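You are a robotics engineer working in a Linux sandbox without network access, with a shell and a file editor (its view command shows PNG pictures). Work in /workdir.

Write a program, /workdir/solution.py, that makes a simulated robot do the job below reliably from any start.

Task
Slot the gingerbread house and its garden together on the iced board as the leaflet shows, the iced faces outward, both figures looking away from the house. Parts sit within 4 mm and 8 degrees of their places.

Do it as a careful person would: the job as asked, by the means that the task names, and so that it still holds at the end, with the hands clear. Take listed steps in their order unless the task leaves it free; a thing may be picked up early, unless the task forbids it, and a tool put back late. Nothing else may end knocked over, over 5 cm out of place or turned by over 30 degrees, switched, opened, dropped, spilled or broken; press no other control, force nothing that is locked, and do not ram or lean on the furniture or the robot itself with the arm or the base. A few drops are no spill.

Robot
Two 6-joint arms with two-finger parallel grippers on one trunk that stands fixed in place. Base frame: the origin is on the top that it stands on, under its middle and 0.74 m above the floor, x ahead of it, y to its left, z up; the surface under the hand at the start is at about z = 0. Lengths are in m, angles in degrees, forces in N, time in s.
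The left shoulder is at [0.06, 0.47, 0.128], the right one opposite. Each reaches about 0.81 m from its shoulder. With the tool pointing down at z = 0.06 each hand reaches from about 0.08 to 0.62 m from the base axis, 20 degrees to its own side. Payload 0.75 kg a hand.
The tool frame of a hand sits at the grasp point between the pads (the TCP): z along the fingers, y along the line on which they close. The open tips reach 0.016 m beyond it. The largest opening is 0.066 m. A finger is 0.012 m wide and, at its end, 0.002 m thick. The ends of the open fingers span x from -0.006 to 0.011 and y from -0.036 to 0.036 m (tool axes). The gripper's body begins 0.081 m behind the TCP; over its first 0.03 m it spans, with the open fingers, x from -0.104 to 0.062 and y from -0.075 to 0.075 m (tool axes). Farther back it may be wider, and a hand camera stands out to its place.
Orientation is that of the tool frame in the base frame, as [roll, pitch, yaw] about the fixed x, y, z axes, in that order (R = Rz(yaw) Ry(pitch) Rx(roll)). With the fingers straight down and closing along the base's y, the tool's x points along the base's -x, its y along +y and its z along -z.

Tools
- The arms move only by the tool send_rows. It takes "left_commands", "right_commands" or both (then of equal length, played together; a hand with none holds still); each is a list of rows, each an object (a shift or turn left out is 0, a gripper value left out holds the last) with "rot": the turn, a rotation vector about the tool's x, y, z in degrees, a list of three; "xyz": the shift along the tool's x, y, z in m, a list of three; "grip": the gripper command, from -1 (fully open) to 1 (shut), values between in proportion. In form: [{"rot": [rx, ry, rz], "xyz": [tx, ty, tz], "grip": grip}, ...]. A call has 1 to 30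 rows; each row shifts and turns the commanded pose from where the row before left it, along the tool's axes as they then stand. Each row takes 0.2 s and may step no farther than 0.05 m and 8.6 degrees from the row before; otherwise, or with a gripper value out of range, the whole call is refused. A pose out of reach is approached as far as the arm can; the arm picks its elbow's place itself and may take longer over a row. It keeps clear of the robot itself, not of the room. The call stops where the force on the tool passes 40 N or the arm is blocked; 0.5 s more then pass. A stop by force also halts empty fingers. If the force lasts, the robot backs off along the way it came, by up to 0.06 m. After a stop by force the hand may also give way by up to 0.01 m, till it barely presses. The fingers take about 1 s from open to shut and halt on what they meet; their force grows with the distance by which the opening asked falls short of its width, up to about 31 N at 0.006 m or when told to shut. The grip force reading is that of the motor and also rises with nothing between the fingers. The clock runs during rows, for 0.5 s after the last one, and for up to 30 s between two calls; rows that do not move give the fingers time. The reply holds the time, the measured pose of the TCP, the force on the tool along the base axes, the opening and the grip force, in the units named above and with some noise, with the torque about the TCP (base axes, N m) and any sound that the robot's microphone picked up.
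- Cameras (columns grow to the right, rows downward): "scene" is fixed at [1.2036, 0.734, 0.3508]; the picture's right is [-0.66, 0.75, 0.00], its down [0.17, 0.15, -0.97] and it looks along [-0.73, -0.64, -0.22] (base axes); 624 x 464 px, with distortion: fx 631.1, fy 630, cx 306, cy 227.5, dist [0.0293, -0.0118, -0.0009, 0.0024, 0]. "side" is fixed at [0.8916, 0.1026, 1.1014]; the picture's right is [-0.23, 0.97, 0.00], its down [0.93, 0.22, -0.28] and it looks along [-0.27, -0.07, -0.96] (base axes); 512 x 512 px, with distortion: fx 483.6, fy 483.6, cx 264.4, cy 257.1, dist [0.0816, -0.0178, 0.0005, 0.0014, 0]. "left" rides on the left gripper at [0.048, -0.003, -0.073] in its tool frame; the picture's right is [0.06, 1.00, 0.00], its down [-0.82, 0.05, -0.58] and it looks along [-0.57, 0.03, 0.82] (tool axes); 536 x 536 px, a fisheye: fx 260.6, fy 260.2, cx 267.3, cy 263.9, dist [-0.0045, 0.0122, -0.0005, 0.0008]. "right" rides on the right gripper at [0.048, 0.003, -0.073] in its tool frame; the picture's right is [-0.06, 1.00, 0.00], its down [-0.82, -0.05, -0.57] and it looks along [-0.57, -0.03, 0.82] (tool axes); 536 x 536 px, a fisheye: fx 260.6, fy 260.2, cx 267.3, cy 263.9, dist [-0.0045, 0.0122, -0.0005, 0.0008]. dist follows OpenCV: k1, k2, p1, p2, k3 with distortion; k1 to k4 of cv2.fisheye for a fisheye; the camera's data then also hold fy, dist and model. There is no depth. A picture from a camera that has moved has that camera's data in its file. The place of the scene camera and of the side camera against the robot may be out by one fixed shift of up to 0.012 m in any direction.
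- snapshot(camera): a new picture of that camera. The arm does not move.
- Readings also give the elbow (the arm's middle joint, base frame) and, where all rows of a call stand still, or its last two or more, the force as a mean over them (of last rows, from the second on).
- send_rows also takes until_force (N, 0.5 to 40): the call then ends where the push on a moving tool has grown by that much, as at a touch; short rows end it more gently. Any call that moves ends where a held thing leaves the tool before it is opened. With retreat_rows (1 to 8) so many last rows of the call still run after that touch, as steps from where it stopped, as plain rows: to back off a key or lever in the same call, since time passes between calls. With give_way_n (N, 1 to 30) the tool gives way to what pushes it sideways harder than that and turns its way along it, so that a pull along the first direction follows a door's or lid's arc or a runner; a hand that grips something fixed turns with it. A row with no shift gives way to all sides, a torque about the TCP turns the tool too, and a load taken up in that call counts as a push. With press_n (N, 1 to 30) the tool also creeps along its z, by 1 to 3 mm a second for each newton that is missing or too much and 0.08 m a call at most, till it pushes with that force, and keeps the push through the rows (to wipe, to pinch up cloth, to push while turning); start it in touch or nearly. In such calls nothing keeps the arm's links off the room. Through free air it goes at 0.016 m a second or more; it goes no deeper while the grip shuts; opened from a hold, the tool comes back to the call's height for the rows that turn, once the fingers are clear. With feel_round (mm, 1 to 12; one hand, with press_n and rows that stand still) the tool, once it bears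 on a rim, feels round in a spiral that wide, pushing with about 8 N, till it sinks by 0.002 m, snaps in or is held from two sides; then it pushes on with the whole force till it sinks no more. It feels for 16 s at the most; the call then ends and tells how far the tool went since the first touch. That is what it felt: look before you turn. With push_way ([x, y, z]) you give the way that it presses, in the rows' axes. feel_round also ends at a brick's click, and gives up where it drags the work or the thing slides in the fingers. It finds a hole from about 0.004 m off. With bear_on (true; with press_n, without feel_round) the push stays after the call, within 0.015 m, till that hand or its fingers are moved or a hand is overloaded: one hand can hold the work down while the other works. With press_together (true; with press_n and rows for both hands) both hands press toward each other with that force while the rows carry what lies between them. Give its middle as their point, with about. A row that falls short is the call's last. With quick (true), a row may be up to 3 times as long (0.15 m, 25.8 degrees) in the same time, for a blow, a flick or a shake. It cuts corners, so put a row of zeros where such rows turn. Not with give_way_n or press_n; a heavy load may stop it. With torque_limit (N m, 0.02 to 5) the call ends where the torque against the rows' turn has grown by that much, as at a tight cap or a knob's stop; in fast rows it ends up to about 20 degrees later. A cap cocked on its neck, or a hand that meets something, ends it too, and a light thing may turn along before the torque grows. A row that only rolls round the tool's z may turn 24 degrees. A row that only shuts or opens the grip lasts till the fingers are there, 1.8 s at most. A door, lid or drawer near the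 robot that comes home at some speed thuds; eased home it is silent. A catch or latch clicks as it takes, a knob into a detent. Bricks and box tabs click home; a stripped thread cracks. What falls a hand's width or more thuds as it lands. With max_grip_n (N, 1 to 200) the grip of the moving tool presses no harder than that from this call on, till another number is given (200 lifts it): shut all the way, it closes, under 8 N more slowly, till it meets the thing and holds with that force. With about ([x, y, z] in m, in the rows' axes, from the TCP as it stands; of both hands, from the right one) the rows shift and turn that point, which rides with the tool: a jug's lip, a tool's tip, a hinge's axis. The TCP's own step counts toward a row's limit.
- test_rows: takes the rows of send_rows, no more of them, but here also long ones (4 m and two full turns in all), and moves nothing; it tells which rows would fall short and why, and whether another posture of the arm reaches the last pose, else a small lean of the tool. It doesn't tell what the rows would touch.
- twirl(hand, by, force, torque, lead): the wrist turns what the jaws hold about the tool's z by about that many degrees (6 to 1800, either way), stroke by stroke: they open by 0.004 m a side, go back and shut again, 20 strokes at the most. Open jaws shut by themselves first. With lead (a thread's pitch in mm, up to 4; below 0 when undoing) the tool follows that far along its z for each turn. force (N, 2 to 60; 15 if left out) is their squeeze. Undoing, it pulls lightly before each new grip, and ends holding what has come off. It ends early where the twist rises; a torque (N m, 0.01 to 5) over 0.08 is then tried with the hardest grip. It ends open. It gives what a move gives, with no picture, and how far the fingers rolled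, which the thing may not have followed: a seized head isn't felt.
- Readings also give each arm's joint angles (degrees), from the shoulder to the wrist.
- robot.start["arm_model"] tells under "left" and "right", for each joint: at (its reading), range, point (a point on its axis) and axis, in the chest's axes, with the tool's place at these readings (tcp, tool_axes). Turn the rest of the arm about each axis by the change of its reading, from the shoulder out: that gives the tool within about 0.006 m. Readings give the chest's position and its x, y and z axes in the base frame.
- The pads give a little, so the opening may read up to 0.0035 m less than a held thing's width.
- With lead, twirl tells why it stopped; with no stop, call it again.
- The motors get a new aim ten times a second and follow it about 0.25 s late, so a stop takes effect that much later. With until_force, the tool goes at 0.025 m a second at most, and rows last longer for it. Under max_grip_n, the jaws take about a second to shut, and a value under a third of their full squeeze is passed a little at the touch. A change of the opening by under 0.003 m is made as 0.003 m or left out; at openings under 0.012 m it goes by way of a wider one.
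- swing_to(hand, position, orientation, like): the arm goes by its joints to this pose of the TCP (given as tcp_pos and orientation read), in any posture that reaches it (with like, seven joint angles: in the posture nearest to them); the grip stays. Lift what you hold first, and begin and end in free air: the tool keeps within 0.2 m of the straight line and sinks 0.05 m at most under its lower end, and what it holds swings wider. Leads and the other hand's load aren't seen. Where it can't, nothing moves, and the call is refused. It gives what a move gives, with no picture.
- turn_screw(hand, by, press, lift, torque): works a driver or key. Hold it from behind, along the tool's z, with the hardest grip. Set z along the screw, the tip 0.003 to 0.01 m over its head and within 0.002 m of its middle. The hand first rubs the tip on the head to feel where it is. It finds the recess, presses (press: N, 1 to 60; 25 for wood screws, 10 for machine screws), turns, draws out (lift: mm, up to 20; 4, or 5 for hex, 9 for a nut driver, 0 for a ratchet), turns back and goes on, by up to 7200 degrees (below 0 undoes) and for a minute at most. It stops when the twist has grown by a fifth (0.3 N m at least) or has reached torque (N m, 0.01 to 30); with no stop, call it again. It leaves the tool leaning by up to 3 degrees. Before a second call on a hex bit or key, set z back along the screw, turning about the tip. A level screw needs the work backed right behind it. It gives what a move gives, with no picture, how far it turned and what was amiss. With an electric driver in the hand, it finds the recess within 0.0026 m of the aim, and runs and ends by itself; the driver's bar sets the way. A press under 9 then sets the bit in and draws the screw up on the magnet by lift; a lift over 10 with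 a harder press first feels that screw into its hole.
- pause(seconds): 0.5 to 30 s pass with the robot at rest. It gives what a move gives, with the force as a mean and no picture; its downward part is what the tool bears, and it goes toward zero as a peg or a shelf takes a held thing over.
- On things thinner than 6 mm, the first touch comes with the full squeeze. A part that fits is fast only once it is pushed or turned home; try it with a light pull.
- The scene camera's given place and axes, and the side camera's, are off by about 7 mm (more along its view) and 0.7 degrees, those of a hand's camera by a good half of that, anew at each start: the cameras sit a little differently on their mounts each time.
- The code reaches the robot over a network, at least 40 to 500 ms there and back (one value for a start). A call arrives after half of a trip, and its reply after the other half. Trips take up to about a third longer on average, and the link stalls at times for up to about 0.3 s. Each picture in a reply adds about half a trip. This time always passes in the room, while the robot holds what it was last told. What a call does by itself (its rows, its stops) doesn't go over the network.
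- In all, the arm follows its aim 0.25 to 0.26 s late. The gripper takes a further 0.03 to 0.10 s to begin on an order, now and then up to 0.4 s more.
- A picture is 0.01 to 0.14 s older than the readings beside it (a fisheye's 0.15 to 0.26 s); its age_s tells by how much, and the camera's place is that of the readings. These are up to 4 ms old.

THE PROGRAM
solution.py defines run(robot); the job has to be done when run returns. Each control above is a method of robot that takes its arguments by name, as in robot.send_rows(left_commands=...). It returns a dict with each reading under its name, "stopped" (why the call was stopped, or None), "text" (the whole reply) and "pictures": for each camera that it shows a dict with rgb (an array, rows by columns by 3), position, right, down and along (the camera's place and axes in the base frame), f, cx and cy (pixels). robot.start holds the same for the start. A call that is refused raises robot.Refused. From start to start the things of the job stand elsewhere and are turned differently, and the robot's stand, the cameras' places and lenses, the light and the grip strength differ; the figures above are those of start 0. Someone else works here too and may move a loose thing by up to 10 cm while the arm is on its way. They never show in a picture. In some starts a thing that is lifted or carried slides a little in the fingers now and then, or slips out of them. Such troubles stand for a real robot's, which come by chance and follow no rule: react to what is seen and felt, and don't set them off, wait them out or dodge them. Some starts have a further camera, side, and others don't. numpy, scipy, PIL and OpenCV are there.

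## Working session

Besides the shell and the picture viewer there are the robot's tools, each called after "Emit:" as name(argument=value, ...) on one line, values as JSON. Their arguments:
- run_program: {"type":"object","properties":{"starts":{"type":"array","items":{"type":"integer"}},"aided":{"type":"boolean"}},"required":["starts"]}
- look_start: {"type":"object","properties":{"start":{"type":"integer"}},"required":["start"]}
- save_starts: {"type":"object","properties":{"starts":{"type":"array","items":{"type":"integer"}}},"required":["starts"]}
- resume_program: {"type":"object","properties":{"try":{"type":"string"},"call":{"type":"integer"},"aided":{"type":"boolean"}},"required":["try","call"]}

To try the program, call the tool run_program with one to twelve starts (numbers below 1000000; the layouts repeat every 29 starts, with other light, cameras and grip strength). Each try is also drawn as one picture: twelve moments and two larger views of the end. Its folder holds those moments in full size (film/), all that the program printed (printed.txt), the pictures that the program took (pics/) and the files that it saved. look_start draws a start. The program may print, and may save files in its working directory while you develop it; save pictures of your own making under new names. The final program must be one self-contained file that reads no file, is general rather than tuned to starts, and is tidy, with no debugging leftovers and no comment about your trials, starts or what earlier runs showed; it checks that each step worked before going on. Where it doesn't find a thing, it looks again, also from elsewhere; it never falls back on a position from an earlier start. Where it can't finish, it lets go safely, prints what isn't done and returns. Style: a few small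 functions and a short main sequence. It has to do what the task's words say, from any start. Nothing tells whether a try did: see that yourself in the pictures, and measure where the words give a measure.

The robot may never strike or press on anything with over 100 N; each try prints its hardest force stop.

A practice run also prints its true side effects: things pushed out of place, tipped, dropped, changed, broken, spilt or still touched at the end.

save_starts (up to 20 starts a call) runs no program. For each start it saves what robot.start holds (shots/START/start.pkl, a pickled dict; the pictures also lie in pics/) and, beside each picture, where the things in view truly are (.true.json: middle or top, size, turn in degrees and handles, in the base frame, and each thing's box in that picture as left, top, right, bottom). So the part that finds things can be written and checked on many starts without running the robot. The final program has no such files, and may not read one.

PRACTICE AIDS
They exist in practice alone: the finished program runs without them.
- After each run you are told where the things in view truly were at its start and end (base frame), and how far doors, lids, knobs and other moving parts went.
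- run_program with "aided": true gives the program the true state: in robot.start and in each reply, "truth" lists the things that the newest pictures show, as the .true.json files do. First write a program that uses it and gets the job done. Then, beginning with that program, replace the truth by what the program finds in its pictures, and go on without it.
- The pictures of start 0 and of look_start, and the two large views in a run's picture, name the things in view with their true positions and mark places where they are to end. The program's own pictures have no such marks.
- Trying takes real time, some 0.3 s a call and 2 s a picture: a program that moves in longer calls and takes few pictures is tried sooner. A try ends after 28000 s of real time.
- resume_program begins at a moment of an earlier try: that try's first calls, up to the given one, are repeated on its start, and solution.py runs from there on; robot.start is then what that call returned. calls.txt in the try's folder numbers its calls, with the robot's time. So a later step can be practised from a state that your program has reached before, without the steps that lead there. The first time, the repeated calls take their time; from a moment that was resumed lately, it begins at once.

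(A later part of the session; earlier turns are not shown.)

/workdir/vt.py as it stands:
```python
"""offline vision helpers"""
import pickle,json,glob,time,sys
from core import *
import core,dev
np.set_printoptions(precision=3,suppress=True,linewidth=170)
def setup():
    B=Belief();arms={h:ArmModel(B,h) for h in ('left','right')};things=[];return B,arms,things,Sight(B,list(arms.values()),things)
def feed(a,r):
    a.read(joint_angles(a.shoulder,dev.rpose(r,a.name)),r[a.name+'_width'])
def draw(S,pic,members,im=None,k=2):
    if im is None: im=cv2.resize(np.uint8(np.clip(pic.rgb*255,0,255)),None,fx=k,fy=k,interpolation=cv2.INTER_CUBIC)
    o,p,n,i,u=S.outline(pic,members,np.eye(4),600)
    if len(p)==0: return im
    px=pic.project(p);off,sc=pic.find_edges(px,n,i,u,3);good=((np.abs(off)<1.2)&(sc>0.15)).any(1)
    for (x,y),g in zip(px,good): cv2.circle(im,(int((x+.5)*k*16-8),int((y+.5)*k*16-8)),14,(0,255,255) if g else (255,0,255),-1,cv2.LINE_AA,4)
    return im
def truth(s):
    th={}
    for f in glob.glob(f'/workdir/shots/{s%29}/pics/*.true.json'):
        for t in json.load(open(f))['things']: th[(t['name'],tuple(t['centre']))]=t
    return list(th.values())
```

```bash
cd /workdir && cat src/p7*.py src/p9*.py; cat sol_dev.py; cat dbg.py; cat fake.py; cat fk.sh
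```

```text
# ---------------------------------------------------------------- looking about

FOUND, SEATED = sigmas(8, 8, 0.4, 0.05, 0.05, 3), sigmas(0.4, 0.4, 0.15, 0.4, 0.15, 0.8)
FLAT_DOUBT, FREE_DOUBT = sigmas(1, 1, 0, 0, 0, 0.4), sigmas(1, 1, 1, 1.5, 1.5, 1.5)
ALL_ROUND = np.arange(0, 360, 6) * DEG
LOLLIPOP_POSTURES = [at(z=10, pitch=81), at(z=10, pitch=108), at(z=10, pitch=128), at(z=29, pitch=81), at(z=58)]
LOLLIPOP_DOUBT = sigmas(2, 2, 2, 5, 7, 0.1)

# Poses of the left hand from which it surveys its half of the table; the right hand mirrors them.
SURVEY = [(420, 330, 270, 0, 0, 0), (450, 250, 270, -80, 0, 0), (450, 130, 240, -70, 20, -70), (500, 200, 250, -135, 10, -80),
          (550, 330, 220, -160, 10, 0), (420, 480, 220, -50, 25, -60), (450, 280, 220, 40, 20, 30)]


def survey_pose(side, x, y, z, looking, tilt, toward):
    axis = apply(at(yaw=side * toward, pitch=-tilt), -EZ)
    return aimed(np.array([x, side * y, z]) * MM, axis, np.cross(at(yaw=side * looking)[:3, 0], axis))


def fallen_postures(part):
    """How a part may lie about its middle: on the table, on the board or a rack, or across their edge."""
    if part.kind == "lollipop":
        return LOLLIPOP_POSTURES
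    middle = shift(-part.bounds()[0])
    if part.kind == "chimney":
        lying = [(15, at()), (18, at(roll=180)), (12.5, at(roll=90)), (15.5, at(pitch=90))]
        return [at(z=top + height) @ side @ middle for top in (0, 19) for height, side in lying]
    slope = np.degrees(np.arcsin(20 * MM / part.shape[0].size))
    heights = [at(z=3.1), at(z=22)] + [at(z=13, **{axis: way * slope}) for axis in ("pitch", "roll") for way in (-1, 1)]
    return [height @ at(roll=face) @ middle for height in heights for face in (-90, 90)]


def is_absent(things, arm):
    """Whether the things should have shown plainly in the arm's last picture, and did not."""
    edges = sum(thing.edges_seen for thing in things)
    return (edges >= 40 and sum(thing.edges_seen * thing.support for thing in things) < 0.3 * edges
            and gap(things[0].pose(), arm.camera())[0] < 0.26 + things[0].bounds()[1])


class Bench:
    """The robot and what it knows of the table, with the means to look and to get about."""

    def __init__(self, robot):
        self.belief, self.things = Belief(), []
        self.left, self.right = self.arms = [Arm(robot, self.belief, name) for name in ("left", "right")]
        self.left.partner, self.right.partner = self.right, self.left
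        self.sight = Sight(self.belief, self.arms, self.things)
        self.room = Room(self.sight)
        self.board, self.leaflet = self.add("board"), self.add("leaflet")
        self.racks = {arm: self.add(arm.name + " rack") for arm in self.arms}
        for arm, rack in self.racks.items():
            self.things += [Thing(self.belief, kind, rack, local, SEATED * (3 if kind == "chimney" else 1))
                            for kind, local in RACKS[arm.name]]
        self.lollipops = [self.add("lollipop") for _ in range(2)]
        self.bases = [self.board, *self.racks.values()]

    def add(self, kind):
        self.things.append((Lollipop if kind == "lollipop" else Thing)(self.belief, kind, None, NOWHERE, FOUND))
        return self.things[-1]

    def load(self, arm):
        return next((thing for thing in self.things if thing.parent is arm), None)

    def go(self, arm, posture):
        """Takes an arm to a posture; the other one makes way if need be."""
        try:
            route = self.room.route(arm, arm.state()[0], posture)
        except Barred:
            arm.partner.travel(self.room.route(arm.partner, arm.partner.state()[0], arm.partner.rest))
            route = self.room.route(arm, arm.state()[0], posture)
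        arm.travel(route)

    def retire(self, arm):
        if np.abs(arm.state()[0] - arm.rest).max() > 5 * DEG:
            self.go(arm, arm.rest)

    def back_off(self, arm):
        """Takes a hand that is close to something the short way that frees it most."""
        if self.room.clearance(arm, arm.state()[0][None])[0, 0] < 10 * MM:
            ways = [np.linspace(arm.state()[0], q, 9)[1:] for q in self.room.raised(arm, arm.state()[0])[1:]]
            gaps = [self.room.clearance(arm, way).min(1).clip(max=15 * MM) for way in ways]
            if ways:
                arm.travel([arm.state()[0], ways[np.argmax([2 * each.min() + each[-1] for each in gaps])][-1]])

    def head(self, thing):
        """The thing with which this one moves as one."""
        return thing.parent if isinstance(thing.parent, Thing) and not thing.apart else thing

    def lodge(self, part):
        """Ties a loose part to whatever lies under it."""
        pose = part.pose()
        under = apply(pose, part.shape[0].centre)[None] * (1, 1, 0) + EZ * 0.01
        base = next((base for base in self.bases if base.distance(base.pose(), under)[0] < 0), None)
        part.put(base, inverse(base.pose()) @ pose if base else pose, FREE_DOUBT)
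        part.place, part.apart = None, True

    def look(self, arm):
        """Takes a picture and matches all that should be in it; gives the picture and the things that were seen."""
        picture, seen = arm.snapshot(), set()
        heads = [thing for thing in self.things if self.head(thing) is thing and thing.pose()[2, 3] > -1]
        for head in sorted(heads, key=lambda thing: thing.parent is not None):
            members = [head] + [thing for thing in self.things if thing is not head and self.head(thing) is head]
            self.belief.loosen(head.block, FREE_DOUBT * 0.3 if head.apart else FLAT_DOUBT * 0.1 * (head.parent is None))
            if self.sight.match(picture, members) or self.retry(picture, members):
                seen |= {thing for thing in members if thing is head or thing.support > 0.4 and thing.edges_seen > 10}
                for thing in members:
                    thing.misses = 0 if thing in seen else thing.misses + is_absent([thing], arm)
            else:
                head.misses += is_absent(members, arm)
        return picture, seen

    def retry(self, picture, members):
        """Matches again with more doubt, where much of a thing should have been in view."""
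        head, before = members[0], self.belief.covariance.copy()
        if sum(thing.edges_seen for thing in members) < 40 or head is self.leaflet:
            return False
        self.belief.loosen(head.block, FLAT_DOUBT * 7 if head in self.bases else FREE_DOUBT * 4)
        if self.sight.match(picture, members, 0.65):
            return True
        self.belief.covariance = before
        return False

    def confirm(self, things, *arms):
        """Looks with the arms' cameras and tells whether all the things were seen; none may plainly be absent."""
        watched = [self.head(thing) for thing in things] + things
        for thing in watched:
            thing.misses = 0
        seen = set().union(*[self.look(arm)[1] for arm in arms])
        for thing in watched:
            if thing.misses and thing not in seen:
                raise Missing(thing)
        return seen >= set(things)

    def locate(self, pictures, thing, region=((0.2, 0.76), (-0.62, 0.62))):
        if thing is self.board:
            search = [at(z=18)], ((0.3, 0.7), (-0.3, 0.3)), ALL_ROUND, FOUND, 4 * MM
        elif thing is self.leaflet:
            search = [at()], ((0.15, 0.45), (-0.25, 0.25)), ALL_ROUND[10:21], sigmas(8, 8, 1, 0.5, 0.1, 3), 8 * MM, 5
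        elif thing in self.bases:
            side = 1 if thing is self.racks[self.left] else -1
            search = [at(z=20)], ((0.33, 0.68), sorted((side * 0.12, side * 0.58))), ALL_ROUND[8:23], FOUND, 4 * MM
        elif thing.kind == "lollipop":
            search = LOLLIPOP_POSTURES, region, ALL_ROUND, LOLLIPOP_DOUBT, 2.5 * MM
        else:
            search = fallen_postures(thing), region, ALL_ROUND, FREE_DOUBT * 3, 3 * MM, 2
        return self.sight.locate(pictures, thing, *search)

    def survey(self):
        """Finds all things; the varied views also calibrate the arms."""
        pictures = []
        for arm in self.arms:
            _, y, z = arm.pose()[:3, 3]
            arm.anchor()
            arm.glide(shift((0, 0.2 * (arm.shoulder[1] - y), max(0.27 - z, 0))) @ arm.pose(), pace=0.03)
            arm.travel([arm.q, arm.rest])
        for arm in self.arms:
            for number, view in enumerate(SURVEY):
                arm.travel([arm.q, arm.posture(survey_pose(arm.side, *view))])
                pictures.append(self.look(arm)[0])
                for thing in (self.racks[arm], self.board)[:1 + (number > 0)]:
                    if thing.local is NOWHERE:
                        self.locate(pictures[-1:], thing)
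            arm.travel([arm.q, arm.rest])
        self.locate(pictures, self.leaflet)
        for lollipop in self.lollipops:
            self.locate(pictures[:len(SURVEY)], lollipop)
        for thing in (*self.bases, self.leaflet):
            if thing.local is NOWHERE and not self.find(thing) and thing is not self.leaflet:
                raise Trouble(f"the {thing.kind} is nowhere to be seen")
        return True

    def watch(self, arm, thing, others=None, near=None, avoid=()):
        """Brings an arm's camera to where it sees a thing well, away from earlier viewpoints and the other arm's postures."""
        poses = {each: each.pose() for each in self.things}
        rows = thing.spheres() if thing not in self.bases else np.c_[RNG.uniform(-0.1, 0.1, (60, 2)), np.zeros(60)]
        points = apply(poses[thing], rows[::len(rows) // 60 + 1, :3])
        others = arm.partner.state()[0][None] if others is None else np.array(others)
        facing = poses[thing][:3, 2 if thing in self.bases else 1]
        if thing.kind == "lollipop":
            facing = 2 * unit(np.cross(poses[thing][:3, 2], avoid[-1] - points[0])) if avoid else 0.3 * facing
        for _ in range(3):
            posture = self.room.viewpoint(arm, points, facing, poses, others, arm.q if near is None else near, avoid)
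            try:
                return self.go(arm, posture)
            except Barred:
                avoid = [*avoid, (chain(arm.shoulder, posture)[0] @ arm.mount)[:3, 3]]
        raise Barred(f"no way to a view of the {thing.kind}")

    def views(self, arm, thing, count):
        """Takes an arm's camera to one view of a thing after the other, as far as it gets there."""
        eyes = []
        for _ in range(count):
            with contextlib.suppress(Barred):
                self.watch(arm, thing, avoid=eyes)
                eyes.append(arm.camera()[:3, 3])
                yield arm

    def overviews(self, arms):
        """Takes the cameras over the whole table, never twice to the same spots."""
        for arm in arms:
            for view in SURVEY:
                with contextlib.suppress(Barred):
                    self.go(arm, arm.posture(survey_pose(arm.side, *(view + RNG.uniform(-1, 1, 6) * (20, 20, 0, 15, 5, 15)))))
                    yield arm
            self.retire(arm)

    def nearest_arms(self, thing):
        return sorted(self.arms, key=lambda arm: -arm.side * thing.pose()[1, 3])

    def study(self, lollipop):
        """Settles how a lollipop lies, from close by and from several sides."""
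        if lollipop.local is NOWHERE:
            raise Missing(lollipop)
        pictures = [self.look(arm)[0] for arm in self.views(self.nearest_arms(lollipop)[0], lollipop, 3)]
        region = lollipop.pose()[:2, 3:] + (-0.02, 0.02)
        if not pictures or not self.sight.locate(pictures, lollipop, LOLLIPOP_POSTURES, region, ALL_ROUND, LOLLIPOP_DOUBT, 1.2 * MM):
            raise Missing(lollipop)

    def find_in_hand(self, part):
        """Sees how a part has turned between the fingers."""
        pad = np.array([3, 0, 5]) * MM
        for arm in self.views(part.parent.partner, part, 3):
            picture, seen = self.look(arm)
            turned = [turn(EY * angle * DEG, pad) @ part.local for angle in range(-75, 76, 15)]
            if part in seen or self.sight.choose([picture], part, part.parent, turned, FREE_DOUBT * 4):
                return True
        return False

    def find_part(self, pictures, part, region):
        """Searches for a part near where it was, in the racks' slots and lying about."""
        upright = [part.pose()] + [self.racks[arm].pose() @ local @ at(yaw=yaw) for arm in self.arms
                                   for local in RACK_SLOTS[arm.name].get(part.kind, ()) for yaw in (0, 180)]
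        rows = part.spheres()
        free = [pose for pose in upright[1:] if self.room.space(apply(pose, rows[:, :3]), 0., (part, *self.bases), False).min() > 0]
        if self.sight.choose(pictures, part, None, upright[:1] + free, FREE_DOUBT * 4) or self.locate(pictures, part, region):
            self.lodge(part)
            return True
        return False

    def find(self, thing):
        """Searches for a thing that is not where it was: a small one first from close by, then from all over."""
        if thing.parent in self.arms:
            return self.find_in_hand(thing)
        arms, pictures, large = self.nearest_arms(thing), [], thing in (*self.bases, self.leaflet)
        close = self.views(arms[0], thing, 0 if large or thing.local is NOWHERE else 2)
        for arm in itertools.chain(close, self.overviews(arms)):
            picture, seen = self.look(arm)
            pictures.append(picture)
            reach = 0.1 * len(pictures) if thing.local is not NOWHERE else 1
            region = np.clip(thing.pose()[:2, 3:] + (-reach, reach), [[0.15], [-0.65]], [[0.76], [0.65]])
            if thing in seen or len(pictures) > 1 and (self.locate(pictures[-2:], thing) if large
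                                                       else self.find_part(pictures[-2:], thing, region)):
                return True
        thing.misses = 0
        return False


def attempt(builder, action, *arguments):
    """Repeats an action, with a new look after every trouble, until it has worked or the tries are spent."""
    trouble = None
    for _ in range(9):
        try:
            if trouble:
                builder.recover(trouble)
            if action(*arguments):
                return True
            trouble = None
        except Trouble as caught:
            trouble = caught
    print("Giving up:", trouble or "the part does not stay in its place")
    return False


def run(robot):
    builder = Builder(robot)
    if attempt(builder, builder.survey):
        for _ in range(3):
            steps = builder.undone()
            if not steps or not all(attempt(builder, builder.fill, *step) for step in steps):
                break
            attempt(builder, builder.audit)
    attempt(builder, builder.finish)
    undone = [kind for kind, _ in builder.undone()] + builder.flaws
    print("Not in place: " + ", ".join(undone) if undone else "The house and its garden are built.")
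import sys; sys.path.insert(0,'/workdir')
from dbg import *
def run(robot):
    try: core.run(robot)
    finally: finish()
"""debug hooks around core (development only)"""
import sys,pickle,time,traceback,os
sys.path.insert(0,'/workdir')
from core import *
import core,dev,vt
np.set_printoptions(precision=1,suppress=True,linewidth=200)
G={'n':0,'calls':0,'t0':time.time()}
def L(*a):
    with open('log.txt','a') as f: print(*a,file=f)
def tw(T): t=to_twist(T);return '[%.1f %.1f %.1f | %.1f %.1f %.1f]'%(*(t[:3]/MM),*(t[3:]/DEG))
def fs(t): s=flat_state(t.pose());return '(%.0f,%.0f,%.0f)'%(s[0]/MM,s[1]/MM,s[2]/SWING/DEG%360)
def bs(b): return fs(b.board)
def mark(x): G.setdefault('sum',[]).append(x)
def wrap_method(cls,name,before=None,after=None):
    f=getattr(cls,name)
    def g(self,*a,**k):
        if before: before(self,*a,**k)
        r=f(self,*a,**k)
        if after: after(self,r,*a,**k)
        return r
    setattr(cls,name,g)
def state(b):
    ix=lambda p: None if p is None else p.name if isinstance(p,ArmModel) else b.things.index(p)
    return {'things':[(t.kind,ix(t.parent),None if t.local is NOWHERE else t.local.copy()) for t in b.things],'arms':[(a.errors.copy(),a.q,a.opening,a.white_balance,a.command) for a in b.arms],'cov':np.float32(b.belief.covariance),'more':[(t.place,t.apart) for t in b.things],'home':b.rack_home}
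def restore(b,s):
    for t,(k,p,l) in zip(b.things,s['things']):
        t.parent=None if p is None else getattr(b,p) if isinstance(p,str) else b.things[p];t.local=NOWHERE if l is None else l
        t.place=None
        if 'more' not in s and t.parent is b.board:
            t.place=min((pl@at(yaw=y) for kk,pl in STEPS if kk==k for y in JOINTS[k].turns),key=lambda pl:np.dot(gap(pl,l),(1,.01)))
    for t,(pl,ap) in zip(b.things,s.get('more',())): t.place,t.apart=pl,ap
    b.rack_home=s.get('home')
    for a,(e,q,o,w,c) in zip(b.arms,s['arms']): a.errors[:]=e;a.q,a.opening,a.white_balance,a.command,a.cached=q,o,w,c,None
    b.belief.covariance=np.float64(s['cov'])
def after_snap(a,r):
    G['n']+=1;b=G['b']
    pickle.dump((state(b),a.name,G['raw']),open('look%03d.pkl'%G['n'],'wb'))
_P=Picture.__init__
def P(self,arm,data): G['raw']=data;_P(self,arm,data)
Picture.__init__=P
wrap_method(Arm,'snapshot',after=after_snap)
def after_look(b,r,arm):
    pic,seen=r;o=''
    for h in b.things:
        if b.head(h) is h and h.local is not NOWHERE:
            f=[x for x in b.things if b.head(x) is h];n=sum(x.edges_seen for x in f)
            if n>=12: o+=' %s%s:%d/%d'%('' if h in seen else '!',(h.kind[0]+'rack' if 'rack' in h.kind else h.kind[:6]),100*sum(x.support*x.edges_seen for x in f)/n,n)
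    L('   look %d %s%s'%(G['n'],arm.name[0],o),*['MISS %s %d'%(t.kind,t.misses) for t in b.things if t.misses])
wrap_method(Bench,'look',after=after_look)
def after_init(b,r,robot):
    G['b']=b
    for name in ('send_rows','swing_to','pause','snapshot'):
        def mk(f):
            def g(**k): G['calls']+=1;r=f(**k);G['time']=r.get('time_s',G.get('time'));return r
            return g
        try: setattr(robot,name,mk(getattr(robot,name)))
        except AttributeError: pass
wrap_method(Builder,'__init__',after=after_init)
def after_send(a,r,*x,**k):
    if G.get('trace'): G['trace'](a)
wrap_method(Arm,'send',after=after_send)
def before_fit(b,plan):
    L('   inhand',tw(plan.part.local@plan.grasp),'q',plan.arm.q/DEG,'leeway',b.leeway(plan));G['eng']=-1
    def tr(a):
        h,s=plan.offset(plan.tip);L('      h %.1f aside %s rot'%(h/MM,s),to_twist(inverse(plan.place())@plan.part.pose())[3:]/DEG)
    G['trace']=tr
def end_trace(*a,**k): G['trace']=None
wrap_method(Handler,'fit',before=before_fit)
wrap_method(Handler,'engage',after=lambda b,r,plan,level,aside:L('    engage %.0f'%(level/MM),aside,r))
def after_letgo(b,r,plan): L('DONE',plan.part.kind,'misses',G['eng'],'seen at',tw(inverse(plan.place())@plan.part.pose()),'misfit %.2f'%misfit(plan.part,plan.place()));mark('%s%s%s'%(plan.part.kind[:2],G['eng'] or '','' if plan.base is b.board else 'P'))
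wrap_method(Handler,'let_go',before=end_trace,after=after_letgo)
def before_co(b,plan):
    G['trace']=None;L('MOVE',plan.part.kind,plan.arm.name,'cost %.1f width %.0f lean %.0f tip %d'%(plan.cost,plan.width/MM,np.arccos(-plan.grasp[2,2])/DEG,plan.tip),'grasp at',plan.grasp[:3,3]/MM,'board',bs(b),'call',G['calls'],'t %.0f'%(time.time()-G['t0']),'' if plan.base is b.board else 'STOPOVER')
wrap_method(Handler,'carry_out',before=before_co)
def after_grip(b,r,arm,thing,grasp,width): L('   grip',thing.kind,'w %.1f'%(arm.opening/MM),'err',tw(inverse(thing.pose()@grasp)@arm.pose()),'q',arm.q/DEG)
wrap_method(Handler,'grip',after=after_grip)
def before_stroke(b,thing,path):
    G['trace']=None;L('STROKE',thing.kind,fs(thing),'to',path[-1]/(MM,MM,SWING*DEG),'n',len(path),'call',G['calls']);G['trace']=lambda a:L('      at',fs(thing))
def after_stroke(b,r,thing,path): G['trace']=None;L('   stroke end',fs(thing));mark('S' if thing is b.board else 'RACK')
wrap_method(Handler,'stroke',before=before_stroke,after=after_stroke)
def before_rec(b,trouble):
    G['trace']=None;mark('!');L('TROUBLE',trouble,'call',G['calls'],' <'.join('%s'%f.name for f in traceback.extract_tb(trouble.__traceback__)[::-1] if f.name!='g'))
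wrap_method(Builder,'recover',before=before_rec)
def after_survey(b,r): L('SURVEY',[(t.kind,np.round(t.pose()[:3,3]*1e3).tolist(),round(heading(t.pose())/DEG)) for t in b.things if t.parent is None])
wrap_method(Bench,'survey',after=after_survey)
def before_release(b,arm,opening,share=1): L('   release w %.1f'%(arm.opening/MM))
wrap_method(Handler,'release',before=before_release)
def after_review(b,r,plan,bend=0):
    G['eng']+=bend>0;h,s=plan.offset(plan.tip);L('    review h %.1f top %.1f'%(h/MM,plan.highest()/MM),s,'rot',to_twist(inverse(plan.place())@plan.part.pose())[3:]/DEG,'inhand',tw(plan.part.local@plan.grasp))
wrap_method(Handler,'review',after=after_review)
def after_study(b,r,t): L('STUDY',np.round(t.pose()[:3,3]*1e3,1),'axis',np.round(t.pose()[:3,2],2).tolist())
wrap_method(Bench,'study',after=after_study)
wrap_method(Bench,'find',after=lambda b,r,t:L('FIND',t.kind,r,np.round(t.pose()[:3,3]*1e3,1),'y',np.round(t.pose()[:3,1],2).tolist(),'z',np.round(t.pose()[:3,2],2).tolist(),'on',getattr(t.parent,'kind',t.parent and 'arm')))
def after_measure(b,r,parts):
    for p in parts:
        m=misfit(p,b.board.pose()@p.place)
        if m>.5 or p.wobbly or p not in r: L('AUDIT',p.kind,'%.2f'%m,tw(inverse(p.place)@p.local),'' if p in r else 'UNSEEN')
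    mark('A%.2f'%max(misfit(p,b.board.pose()@p.place) for p in parts))
wrap_method(Builder,'measure',after=after_measure)
def before_hear(a,reply):
    if reply['stopped'] or 'out of reach' in reply['text'] or 'sound' in reply['text'] or 'hear' in reply['text']:
        L('EVENT call',G['calls'],[l for l in reply['text'].split('\n') if not l.startswith(('left_','right_','chest','time_s','left joints','right joints','stops so'))])
wrap_method(Arm,'hear',before=before_hear)
def finish():
    print(' '.join(G.get('sum',[])),'| calls',G['calls'],'looks',G['n'],'real %.0f'%(time.time()-G['t0']),'cpu %.0f'%time.process_time())
    pickle.dump(state(G['b']),open('end.pkl','wb'))
def resumed(robot,run,n):
    """builder in the state before look n of a run (resume at the pause before that snapshot)"""
    b=Builder(robot);s,name,raw=pickle.load(open(f'/workdir/runs/{run}/look{n:03d}.pkl','rb'));restore(b,s)
    for a in b.arms: a.take_readings(robot.start)
    b.look(getattr(b,name));return b
"""kinematic stand-in for the robot: tests planning logic only"""
import sys,pickle,time,traceback
from vt import *
class FakeRobot:
    def __init__(s,n): s.start=pickle.load(open(f'/workdir/shots/{n%29}/start.pkl','rb'))
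CNT={'calls':0,'looks':0}
def patch():
    def drive(a,goals,pace,rests=0): a.read(goals[-1].copy(),a.opening);CNT['calls']+=1
    def so(a,w): a.read(a.q,w if w>0 else a.expect)
    Arm.drive=drive;Arm.anchor=lambda a:None;Arm.set_opening=so;Arm.squeeze=lambda a,f:so(a,0)
    Arm.wait=lambda a:None
    def look(b,arm):
        CNT['looks']+=1;return None,set(b.things)
    Bench.look=look;Bench.study=lambda *a:None
    g=Builder.grip
    def grip(b,arm,thing,grasp,width): arm.expect=width-0.001;return g(b,arm,thing,grasp,width)
    Builder.grip=grip
    c=Builder.carry_out
    def co(b,plan):
        LOG.append('%s%s%.1f%s'%(plan.part.kind[:2],plan.arm.name[0].upper(),plan.cost,('r' if plan.width>.01 and plan.part.kind not in('chimney','lollipop') or plan.width<.0045 else '')+('d%.0f'%(16-inverse(plan.grasp)[2,3]*1e3)+'b%.0f'%(np.arccos(abs(plan.grasp[2,1]))/DEG)+'r' if plan.width==.02 else '')+('' if plan.base is b.board else 'P')));c(b,plan)
    Builder.carry_out=co
    lg=Builder.let_go
    def let_go(b,plan):
        plan.arm.read(plan.arm.reading(plan.arm.posture(plan.hand(0))),plan.arm.opening);lg(b,plan)
    Builder.let_go=let_go
    st=Builder.stroke
    def stroke(b,t,path):
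        st(b,t,path);s=flat_state(t.pose());LOG.append('[%.0f]'%(s[2]/SWING/DEG%360) if t is b.board else '[RACK]')
    Builder.stroke=stroke
LOG=[]
def bench(s,pose=None):
    b=Builder(FakeRobot(s));th=truth(s%29)
    for a in b.arms:
        a.errors[:]=0;a.read(a.rest,0.066);a.command=a.rest
    t=[t for t in th if 'board' in t['name']][0]
    b.board.local=at(t['centre'][0]*1e3,t['centre'][1]*1e3,18,yaw=t['yaw']) if pose is None else at(pose[0],pose[1],18,yaw=pose[2])
    for a,nm,k in ((b.right,'chocolate door','door'),(b.left,'gingerbread man','man')):
        u=[t for t in th if t['name']==nm][0];loc=[p for kk,p in RACKS[a.name] if kk==k][0]
        b.racks[a].local=at(u['centre'][0]*1e3,u['centre'][1]*1e3,20,yaw=u['yaw'])@inverse(loc)
    b.leaflet.local=at(min(285,t['centre'][0]*1e3-185),0,0,yaw=90)
    for l,x in zip(b.lollipops,(300,400)): l.local=at(x,560,10,yaw=180,pitch=80.8)
    rng=np.random.default_rng(s);cs=[[t['centre'] for t in truth(k) if 'lollipop' in t['name']][0] for k in np.array((s,s+7,s+11,s+13,s+3,s+5))%29]
    for l in b.lollipops: l.local=NOWHERE
    for l in b.lollipops:
        while l.local is NOWHERE:
            c=np.array(cs.pop(0) if cs else (rng.uniform(.3,.6),.55))*1e3
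            for yaw in rng.uniform(0,360,30):
                T=at(c[0],c[1],10,yaw=yaw)@at(x=20)@at(pitch=80.8);r=l.spheres()
                if b.room.space(apply(T,r[:,:3]),r[:,3],(l,),table=False).min()>0: l.local=T;break
    return b
if __name__=='__main__':
  patch()
  for s in map(int,sys.argv[1:]):
    b=bench(s);LOG.clear();t0=time.time()
    W=pickle.load(open('/workdir/w/worlds.pkl','rb'))
    if s in W:
        for t,(k,p,l) in zip(b.things,W[s]['things']): t.local=l
    for kind,local in STEPS:
        try: b.fill(kind,local) or b.fill(kind,local) or b.fill(kind,local) or LOG.append('!!thrice')
        except Trouble as e:
            LOG.append('!!'+str(e)[:28])
            for p in b.loose_parts(kind,local)[:1]: p.put(b.board,local,SEATED);p.place=local
            for a in b.arms: a.read(a.rest,0.066)
    print(s,'%.0fs'%(time.time()-t0),' '.join(x for x in LOG if x[0] in '![' or x[-1] in 'rP' or float(x[3:6])>1.75),flush=True)
#!/bin/sh
cd /workdir; export OMP_NUM_THREADS=1 OPENBLAS_NUM_THREADS=1
echo "$@" | tr ' ' '\n' | xargs -P2 -n1 python fake.py > w/fake.txt 2>&1; sort -n w/fake.txt | cut -c1-200
```

```bash
cd /workdir && cat src/p4*.py
```

```text
# ---------------------------------------------------------------- seeing

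# Log red over green, log green over blue and log brightness of each colour, and how far they vary.
SHADES = np.array([(0, 0, 0), (0.21, 0.48, -0.6), (0.54, 0.66, -1.35), (-0.32, 0.63, -1.45), (0.33, 0.53, -1.7),
                   (0, 0.14, -0.12), (0.11, 0.28, -0.65), (1.15, 0.35, -1.3), (0.28, 1.5, -0.95), (0.03, 0.22, -1.3)])
SPREADS = np.array([(9, 9, 9), (0.05, 0.08, 0.42), (0.1, 0.18, 0.45), (0.14, 0.14, 0.42), (0.1, 0.15, 0.38),
                    (0.05, 0.08, 0.2), (0.055, 0.08, 0.6), (0.25, 0.2, 0.45), (0.1, 0.35, 0.4), (0.08, 0.12, 0.45)])


def shades(rgb):
    logs = np.log(np.maximum(rgb, 0) + 0.03)
    return np.stack([logs[..., 0] - logs[..., 1], logs[..., 1] - logs[..., 2], logs.mean(-1)], -1)


def unlikeness(shade, colour, shadow=0.):
    """How far shades lie from a colour; shadows may darken it, and sugar takes on the table's tint in them."""
    excess = shade - SHADES[colour]
    excess = excess + np.multiply.outer(colour == SUGAR, (0.18, 0.26, 0)) * excess[..., 2:]
    return np.linalg.norm(excess / np.maximum(SPREADS[colour], (excess < 0) * (0, 0, shadow)), axis=-1)


class Picture:
    """A picture of a fisheye hand camera, scaled so that the table's wood has its usual colour."""

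    def __init__(self, arm, data):
        self.arm, self.q, self.opening, self.bends = arm, arm.q, arm.opening, np.asarray(data["dist"])
        self.focal, self.centre = np.array([data["f"], data["fy"]]), np.array([data["cx"], data["cy"]])
        self.rgb = np.float32(data["rgb"]) / 255
        self.lit = cv2.erode(np.uint8(cv2.blur(self.rgb.max(2), (5, 5)) > 0.02), np.ones((5, 5)), borderValue=0)
        if arm.white_balance is None:
            arm.white_balance = self.balance()
        self.rgb *= np.float32(arm.white_balance)

    def balance(self):
        x, y = np.meshgrid(np.arange(0.3, 0.62, 0.005), np.arange(0.2, 0.65, 0.005) * self.arm.side)
        rgb = self.sample(self.project(apply(inverse(self.arm.camera()), np.stack([x, y, 0 * x], -1))))
        wood = rgb[np.linalg.norm((shades(rgb) - SHADES[WOOD]) / (0.15, 0.25, 0.5), axis=-1) < 1.5]
        return np.array([0.74, 0.585, 0.335]) / np.median(wood, 0) if len(wood) > 50 else np.ones(3)

    def stretch(self, angle):
        return 1 + np.polyval(np.r_[self.bends[::-1], 0], angle ** 2)

    def project(self, points):
        radius = np.hypot(points[..., 0], points[..., 1]) + 1e-12
        angle = np.minimum(np.arctan2(radius, points[..., 2]), 1.6)
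        return points[..., :2] * (angle * self.stretch(angle) / radius)[..., None] * self.focal + self.centre

    def rays(self, pixels):
        flat = (pixels - self.centre) / self.focal
        angle = radius = np.linalg.norm(flat, axis=-1) + 1e-12
        for _ in range(4):
            angle = radius / self.stretch(angle)
        return np.concatenate([flat * (np.sin(angle) / radius)[..., None], np.cos(angle)[..., None]], -1)

    def sample(self, pixels, image=None):
        pixels = np.float32(pixels)
        return cv2.remap(self.rgb if image is None else image, pixels[..., 0], pixels[..., 1], cv2.INTER_LINEAR)

    def shows(self, pixels):
        return self.sample(pixels[None], self.lit)[0] > 0 if len(pixels) else np.zeros(0, bool)

    def slopes(self, points, normals):
        """How far edge points move along their normals in the picture for a twist in the camera's frame."""
        pixels = self.project(points)
        along = np.stack([np.sum((self.project(points + 1e-6 * axis) - pixels) * normals, 1) for axis in np.eye(3)], 1) / 1e-6
        return np.c_[along, np.cross(points, along)]

    def find_edges(self, pixels, normals, inner, outer, reach):
        """Offsets and scores of the three likeliest steps from the inner to the outer colour along each normal."""
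        offsets = np.arange(-np.ceil(reach) - 2, np.ceil(reach) + 2.1, 0.5)
        line = pixels[:, None] + offsets[:, None] * normals[:, None]
        aside = 0.7 * normals[:, None, ::-1] * (1, -1)
        profile = (self.sample(line + aside) + self.sample(line - aside)) / 2
        strength = np.linalg.norm(profile[:, 5:-1] + profile[:, 4:-2] - profile[:, 2:-4] - profile[:, 1:-5], axis=-1)
        before, peak, after = strength[:, :-2], strength[:, 1:-1], strength[:, 2:]
        found = offsets[4:-4] + 0.25 * (before - after) / np.minimum(before - 2 * peak + after, -1e-9)
        shade = shades(profile)
        inside, outside = unlikeness(shade, inner[:, None], 0.6), unlikeness(shade, outer[:, None], 0.6)
        contrast = inside[:, 8:] - inside[:, :-8] + np.clip(outside[:, :-8] - outside[:, 8:], -1.5, 1.5)
        contrast[(inner == SUGAR) & (outer == WHITE)] = 2
        contrast[inner == WOOD] = 8 * (shade[:, :-8, 2] - shade[:, 8:, 2])[inner == WOOD]
        score = (np.clip(contrast / 3, 0, 1) * np.exp(-(inside[:, :-8] / 4.5) ** 2) * np.clip(peak / 0.12, 0, 1)
                 * (0.4 + 0.6 * np.exp(-(outside[:, 8:] / 4.5) ** 2)) * ((peak >= before) & (peak > after)))
        best = np.argsort(-score, 1)[:, :3]
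        return np.clip(np.take_along_axis(found, best, 1), -99, 99), np.take_along_axis(score, best, 1)


class Sight:
    """Matches things to pictures and feeds what is seen to the belief."""

    def __init__(self, belief, arms, things):
        self.belief, self.arms, self.things = belief, arms, things

    def family(self, head):
        return [head] + [thing for thing in self.things if thing.parent is head]

    def cast(self, eye, rays, poses, balls):
        """Range, colour and thing that each ray meets first; the balls of the robot count as no thing."""
        with np.errstate(divide="ignore", invalid="ignore"):
            ranges = np.where(rays[:, 2] < 0, -eye[2] / rays[:, 2], 9.)
        spots = eye + rays * ranges[:, None]
        colours = np.where((rays[:, 2] < 0) & (spots[:, 0] < 0.68) & (np.abs(spots[:, 1]) < 0.75), WOOD, ANY)
        owners = np.full(len(rays), None)
        for thing, pose in poses.items():
            middle, radius = thing.bounds()
            toward = apply(pose, middle) - eye
            k = np.flatnonzero(toward @ toward - np.maximum(rays @ toward, 0) ** 2 < radius ** 2)
            for slab, frame in thing.slabs(pose, eye) if len(k) else ():
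                far, colour = slab.hit(apply(inverse(frame), eye), rays[k] @ frame[:3, :3])
                nearer = far < ranges[k]
                ranges[k[nearer]], colours[k[nearer]], owners[k[nearer]] = far[nearer], colour[nearer], thing
        for centres, radii in balls:
            apart = np.linalg.norm(centres - eye, axis=1) > radii + 0.02
            centres, radii = centres[apart] - eye, radii[apart] + 0.5 * MM
            along = rays @ centres.T
            far = np.where((np.sum(centres ** 2, 1) - along ** 2 < radii ** 2) & (along > 0), along - radii, np.inf).min(1)
            nearer = far < ranges
            ranges[nearer], colours[nearer], owners[nearer] = far[nearer], ANY, None
        return ranges, colours, owners

    def outline(self, picture, members, moved, limit):
        """Edge points of the members, moved in the camera's frame, that should show with a contrast.

        Gives their owners, places in the camera's frame, normals in the picture and inner and outer colours.
        """
        camera = picture.arm.camera()
        eye, displacement = camera[:3, 3], camera @ moved @ inverse(camera)
        poses = {thing: displacement @ thing.pose() if thing in members else thing.pose() for thing in self.things}
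        owners, points, tangents = [], [], []
        for thing in members:
            for slab, frame in thing.slabs(poses[thing], eye):
                view = apply(inverse(frame), eye) - slab.edges[:, 0]
                first, second = (np.sum(view * slab.edges[:, k], 1) > 0 for k in (2, 3))
                painted = ~slab.edges[:, 3].any(1)
                edges = slab.edges[((first != second) | first & (slab.rim != slab.colour)) & (painted | (slab.colour != WOOD))]
                points.append(apply(inverse(camera) @ frame, edges[:, 0]))
                tangents.append(edges[:, 1] @ (inverse(camera) @ frame)[:3, :3].T)
                owners += [thing] * len(edges)
        owners, points, tangents = np.array(owners), np.vstack(points), np.vstack(tangents)
        pixels = picture.project(points)
        along = picture.project(points + 1e-4 * tangents) - pixels
        density = np.linalg.norm(along, axis=1) * 1e4 * np.linalg.norm(points, axis=1) / picture.focal[0]
        k = np.flatnonzero(picture.shows(pixels) & ((np.arange(len(points)) * 0.618) % 1 < density))
        k = k[np.linspace(0, len(k) - 1, min(len(k), 2 * limit)).astype(int)]
        owners, points, pixels, normals = owners[k], points[k], pixels[k], unit(along[k, ::-1] * (1, -1))
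        rays = picture.rays(np.vstack([pixels - 1.3 * normals, pixels + 1.3 * normals])) @ camera[:3, :3].T
        balls = [arm.spheres(arm.state()[0], arm.opening) for arm in self.arms]
        ranges, colours, hits = (result.reshape(2, -1) for result in self.cast(eye, rays, poses, balls))
        beyond = ranges / np.linalg.norm(points, axis=1) - 1
        own = (hits == owners) & (np.abs(beyond) < 0.07)
        flip = ~own[0] | (colours[0] == ANY) | own[1] & (colours[1] != ANY) & (colours[1] < colours[0])
        inner, outer = np.where(flip, colours[::-1], colours)
        k = own.any(0) & (own | (beyond > -0.02)).all(0) & (inner != outer) & (inner != ANY) & np.where(flip, own[1], own[0])
        return owners[k], points[k], (normals * np.where(flip, -1, 1)[:, None])[k], inner[k], outer[k]

    def relative(self, picture, thing):
        """How the thing's twist in the camera's frame depends on all estimated errors."""
        return adjoint(inverse(picture.arm.camera())) @ (thing.jacobian() - picture.arm.jacobian(of_camera=True))

    def align(self, picture, members):
        """Finds the rigid move that lays the members' edges on the picture's, from many starts within the doubt.

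        Gives the move, the matches, and for every edge point its owner and whether it was matched.
        """
        jacobian = self.relative(picture, members[0])
        doubt = jacobian @ self.belief.covariance @ jacobian.T + np.diag(sigmas(0.2, 0.2, 0.2, 0.02, 0.02, 0.02) ** 2)
        stiffness, moved, reach = np.linalg.inv(doubt), np.eye(4), np.inf
        while True:
            owners, points, normals, inner, outer = self.outline(picture, members, moved, 100 + 50 * min(len(members), 5))
            if len(points) < 12:
                return moved, None, owners, np.zeros(len(points), bool)
            slopes, pixels = picture.slopes(points, normals), picture.project(points)
            first = reach == np.inf
            reach = np.clip(3 * np.sqrt(np.sum(slopes @ doubt * slopes, 1).mean()), 3, 45) if first else max(3, reach / 4)
            offsets, scores = picture.find_edges(pixels, normals, inner, outer, reach)
            so_far, twists = to_twist(moved), np.zeros((1, 6))
            if first and reach > 3:
                twists = np.vstack([twists, RNG.multivariate_normal(np.zeros(6), 1.5 * doubt, 10 + 2 * int(reach), method="eigh")])
            for width in np.geomspace(max(reach / 3.5, 1.5), max(reach / 20, 0.7), 8):
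                misses = offsets - (twists @ slopes.T)[..., None]
                weights = scores * np.exp(-0.5 * (misses / width) ** 2)
                agreement = weights.max(-1)
                misses, weights = np.sum(weights * misses, -1) / (weights.sum(-1) + 1e-9), agreement / width ** 2
                hessians = np.swapaxes(weights[..., None] * slopes, 1, 2) @ slopes + stiffness
                pulls = (weights * misses) @ slopes - (twists + so_far) @ stiffness
                twists = twists + np.linalg.solve(hessians, pulls[..., None])[..., 0]
            best = np.argmax(agreement.sum(1) - 0.5 * np.sum((twists + so_far) @ stiffness * (twists + so_far), 1))
            before, moved = moved, from_twist(twists[best]) @ moved
            if reach <= 3:
                break
        misses = np.abs(offsets - (slopes @ twists[best])[:, None])
        pick = np.argmax(scores * np.exp(-0.5 * (misses / 1.2) ** 2), 1)[:, None]
        offsets, scores, misses = (np.take_along_axis(values, pick, 1)[:, 0] for values in (offsets, scores, misses))
        matches = apply(inverse(before), points), pixels + offsets[:, None] * normals, normals, scores
        return moved, matches, owners, (scores > 0.15) & (misses < 1.1 + 0.4 * MM * picture.focal[0] / np.linalg.norm(points, axis=1))

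    def absorb(self, picture, thing, local, seen, normals, scores, start):
        """Corrects the belief by one thing's matched edge points, given in its own frame."""
        def linearise():
            points = apply(inverse(picture.arm.camera()) @ thing.pose(), local)
            misses, slopes = np.sum((seen - picture.project(points)) * normals, 1), picture.slopes(points, normals)
            return self.relative(picture, thing), slopes.T * weights @ slopes, slopes.T * weights @ misses

        points = apply(start, local)
        noise = np.hypot(0.35, 0.25 * MM * picture.focal[0] / np.linalg.norm(points, axis=1))
        misses = np.sum((seen - picture.project(points)) * normals, 1)
        weights = scores / (noise ** 2 + 2 * misses ** 2) * min(0.5, 40 / len(local))
        self.belief.correct(linearise)

    def match(self, picture, members, needed=0.5):
        """Matches things that move as one and, if enough of their edges are there, believes it."""
        moved, matches, owners, good = self.align(picture, members)
        own = good[owners == members[0]]
        accepted = good.sum() >= 15 and good.mean() >= needed or own.sum() >= 25 and own.mean() >= needed + 0.2
        seen_from = {thing: inverse(picture.arm.camera()) @ thing.pose() for thing in members}
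        for thing in members:
            k = good & (owners == thing)
            thing.edges_seen = np.sum(owners == thing)
            thing.support = k.sum() / max(thing.edges_seen, 1)
            if accepted and k.sum() >= 5 and thing.support > 0.3:
                points, seen, normals, scores = (values[k] for values in matches)
                self.absorb(picture, thing, apply(inverse(seen_from[thing]), points), seen, normals, scores, moved @ seen_from[thing])
        return accepted

    def probes(self, members, base):
        """Points on and around the members, with the colour that should (+1) or should not (-1) be there."""
        rows, share = [], int(np.clip(150 / len(members) / len(members[0].shape), 16, 60))
        for thing in members:
            pose = base @ inverse(members[0].pose()) @ thing.pose()
            for slab, frame in thing.slabs(pose, pose[:3, 3] + EZ + 0.3 * EX):
                flat = RNG.uniform(slab.low - 8 * MM, slab.high + 8 * MM, (4000, 2))
                distance = slab.distance(np.insert(flat, 1, 0, 1))
                points = apply(frame, np.insert(flat, 1, -slab.half, 1))
                shown = (points[:, 2] > (base[2, 3] if thing.parent is members[0] else 0)) & (slab.colour != WOOD)
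                inside = (distance < 0) & (slab.lookup(slab.colours, flat) == slab.colour)
                outside = (distance > 4 * MM) & (distance < 0.2 * slab.size + 8 * MM)
                for chosen, sign in ((inside, 1), (outside, -1)):
                    rows += [(*point, slab.colour, sign) for point in points[chosen & shown][:share]]
        return np.array(rows)

    def unexplained(self, picture, members):
        """For each colour of the members, how like it the pixels are that no other thing accounts for."""
        camera, (height, width) = picture.arm.camera(), picture.lit.shape
        pixels = np.stack(np.meshgrid(np.arange(1.5, width, 4), np.arange(1.5, height, 4)), -1)
        poses = {thing: thing.pose() for thing in self.things if thing not in members}
        known = self.cast(camera[:3, 3], picture.rays(pixels.reshape(-1, 2)) @ camera[:3, :3].T, poses, [])[1]
        shade, result = shades(picture.rgb), {}
        for colour in {slab.colour for thing in members for slab in thing.shape}:
            taken = np.isin(known, (WHITE, SUGAR) if colour in (WHITE, SUGAR) else colour).reshape(pixels.shape[:2])
            taken = cv2.resize(cv2.dilate(np.uint8(taken), np.ones((3, 3))), (width, height))
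            result[colour] = np.float32(np.exp(-(unlikeness(shade, colour) / 3) ** 2) * (taken == 0))
        return result

    def sweep(self, views, probes, region, step, yaws):
        """Turns and shifts within the region that lay the probes on their colours, the likeliest first."""
        border = int(np.hypot(probes[:, 0], probes[:, 1]).max() / step) + 2
        xs, ys = (low + step * np.arange(-border, int((high - low) / step) + border + 1) for low, high in region)
        keys, layers = [(round(z / (2 * step)), int(colour)) for _, _, z, colour, _ in probes], {}
        for level, colour in set(keys):
            grid = np.stack(np.meshgrid(xs, ys, [level * 2 * step], indexing="ij"), -1)[:, :, 0]
            layer = sum(picture.sample(picture.project(apply(inverse(camera), grid)), likeness[colour])
                        for picture, camera, likeness in views)
            layers[level, colour] = cv2.blur(layer, (2, 2), anchor=(0, 0))
        scores = np.zeros((len(yaws), len(xs) - 2 * border, len(ys) - 2 * border), np.float32)
        for score, yaw in zip(scores, yaws):
            cells = np.floor(apply(turn(EZ * yaw), probes[:, :3]) / step).astype(int) + border
            for (i, j, _), key, sign in zip(cells, keys, probes[:, 4]):
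                score += np.float32(sign) * layers[key][i:i + score.shape[0], j:j + score.shape[1]]
        while True:
            k, i, j = np.unravel_index(scores.argmax(), scores.shape)
            yield shift((xs[i + border], ys[j + border], 0)) @ turn(EZ * yaws[k])
            near = int(0.02 / step)
            scores[np.abs(wrap(yaws - yaws[k])) < 25 * DEG, max(i - near, 0):i + near, max(j - near, 0):j + near] = -np.inf

    def recall(self, pictures):
        """Goes through pictures, each with its arm as it stood then."""
        for picture in pictures:
            arm = picture.arm
            now = arm.q, arm.opening
            arm.read(picture.q, picture.opening)
            yield picture
            arm.read(*now)

    def choose(self, pictures, head, parent, candidates, sigma):
        """Believes the candidate for a thing's pose that fits the pictures best, if it fits them well."""
        members, before, scores = self.family(head), (head.parent, head.local), []
        for local in candidates:
            head.put(parent, local, sigma)
            good = np.concatenate([self.align(picture, members)[3] for picture in self.recall(pictures)])
            scores.append(good.sum() - 1.2 * np.sum(~good))
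        head.put(parent, candidates[np.argmax(scores)], sigma)
        if max(scores) > 25 and any([self.match(picture, members) for picture in self.recall(pictures)]):
            head.misses = 0
            return True
        head.put(*before, sigma)
        return False

    def locate(self, pictures, head, postures, region, yaws, sigma, step, count=3):
        """Searches a region for a thing in any of its postures."""
        members = self.family(head)
        views = [(picture, picture.arm.camera(), self.unexplained(picture, members)) for picture in self.recall(pictures)]
        candidates = [move @ posture for posture in postures for _, move
                      in zip(range(count), self.sweep(views, self.probes(members, posture), region, step, yaws))]
        return self.choose(pictures, head, None, candidates, sigma)
```

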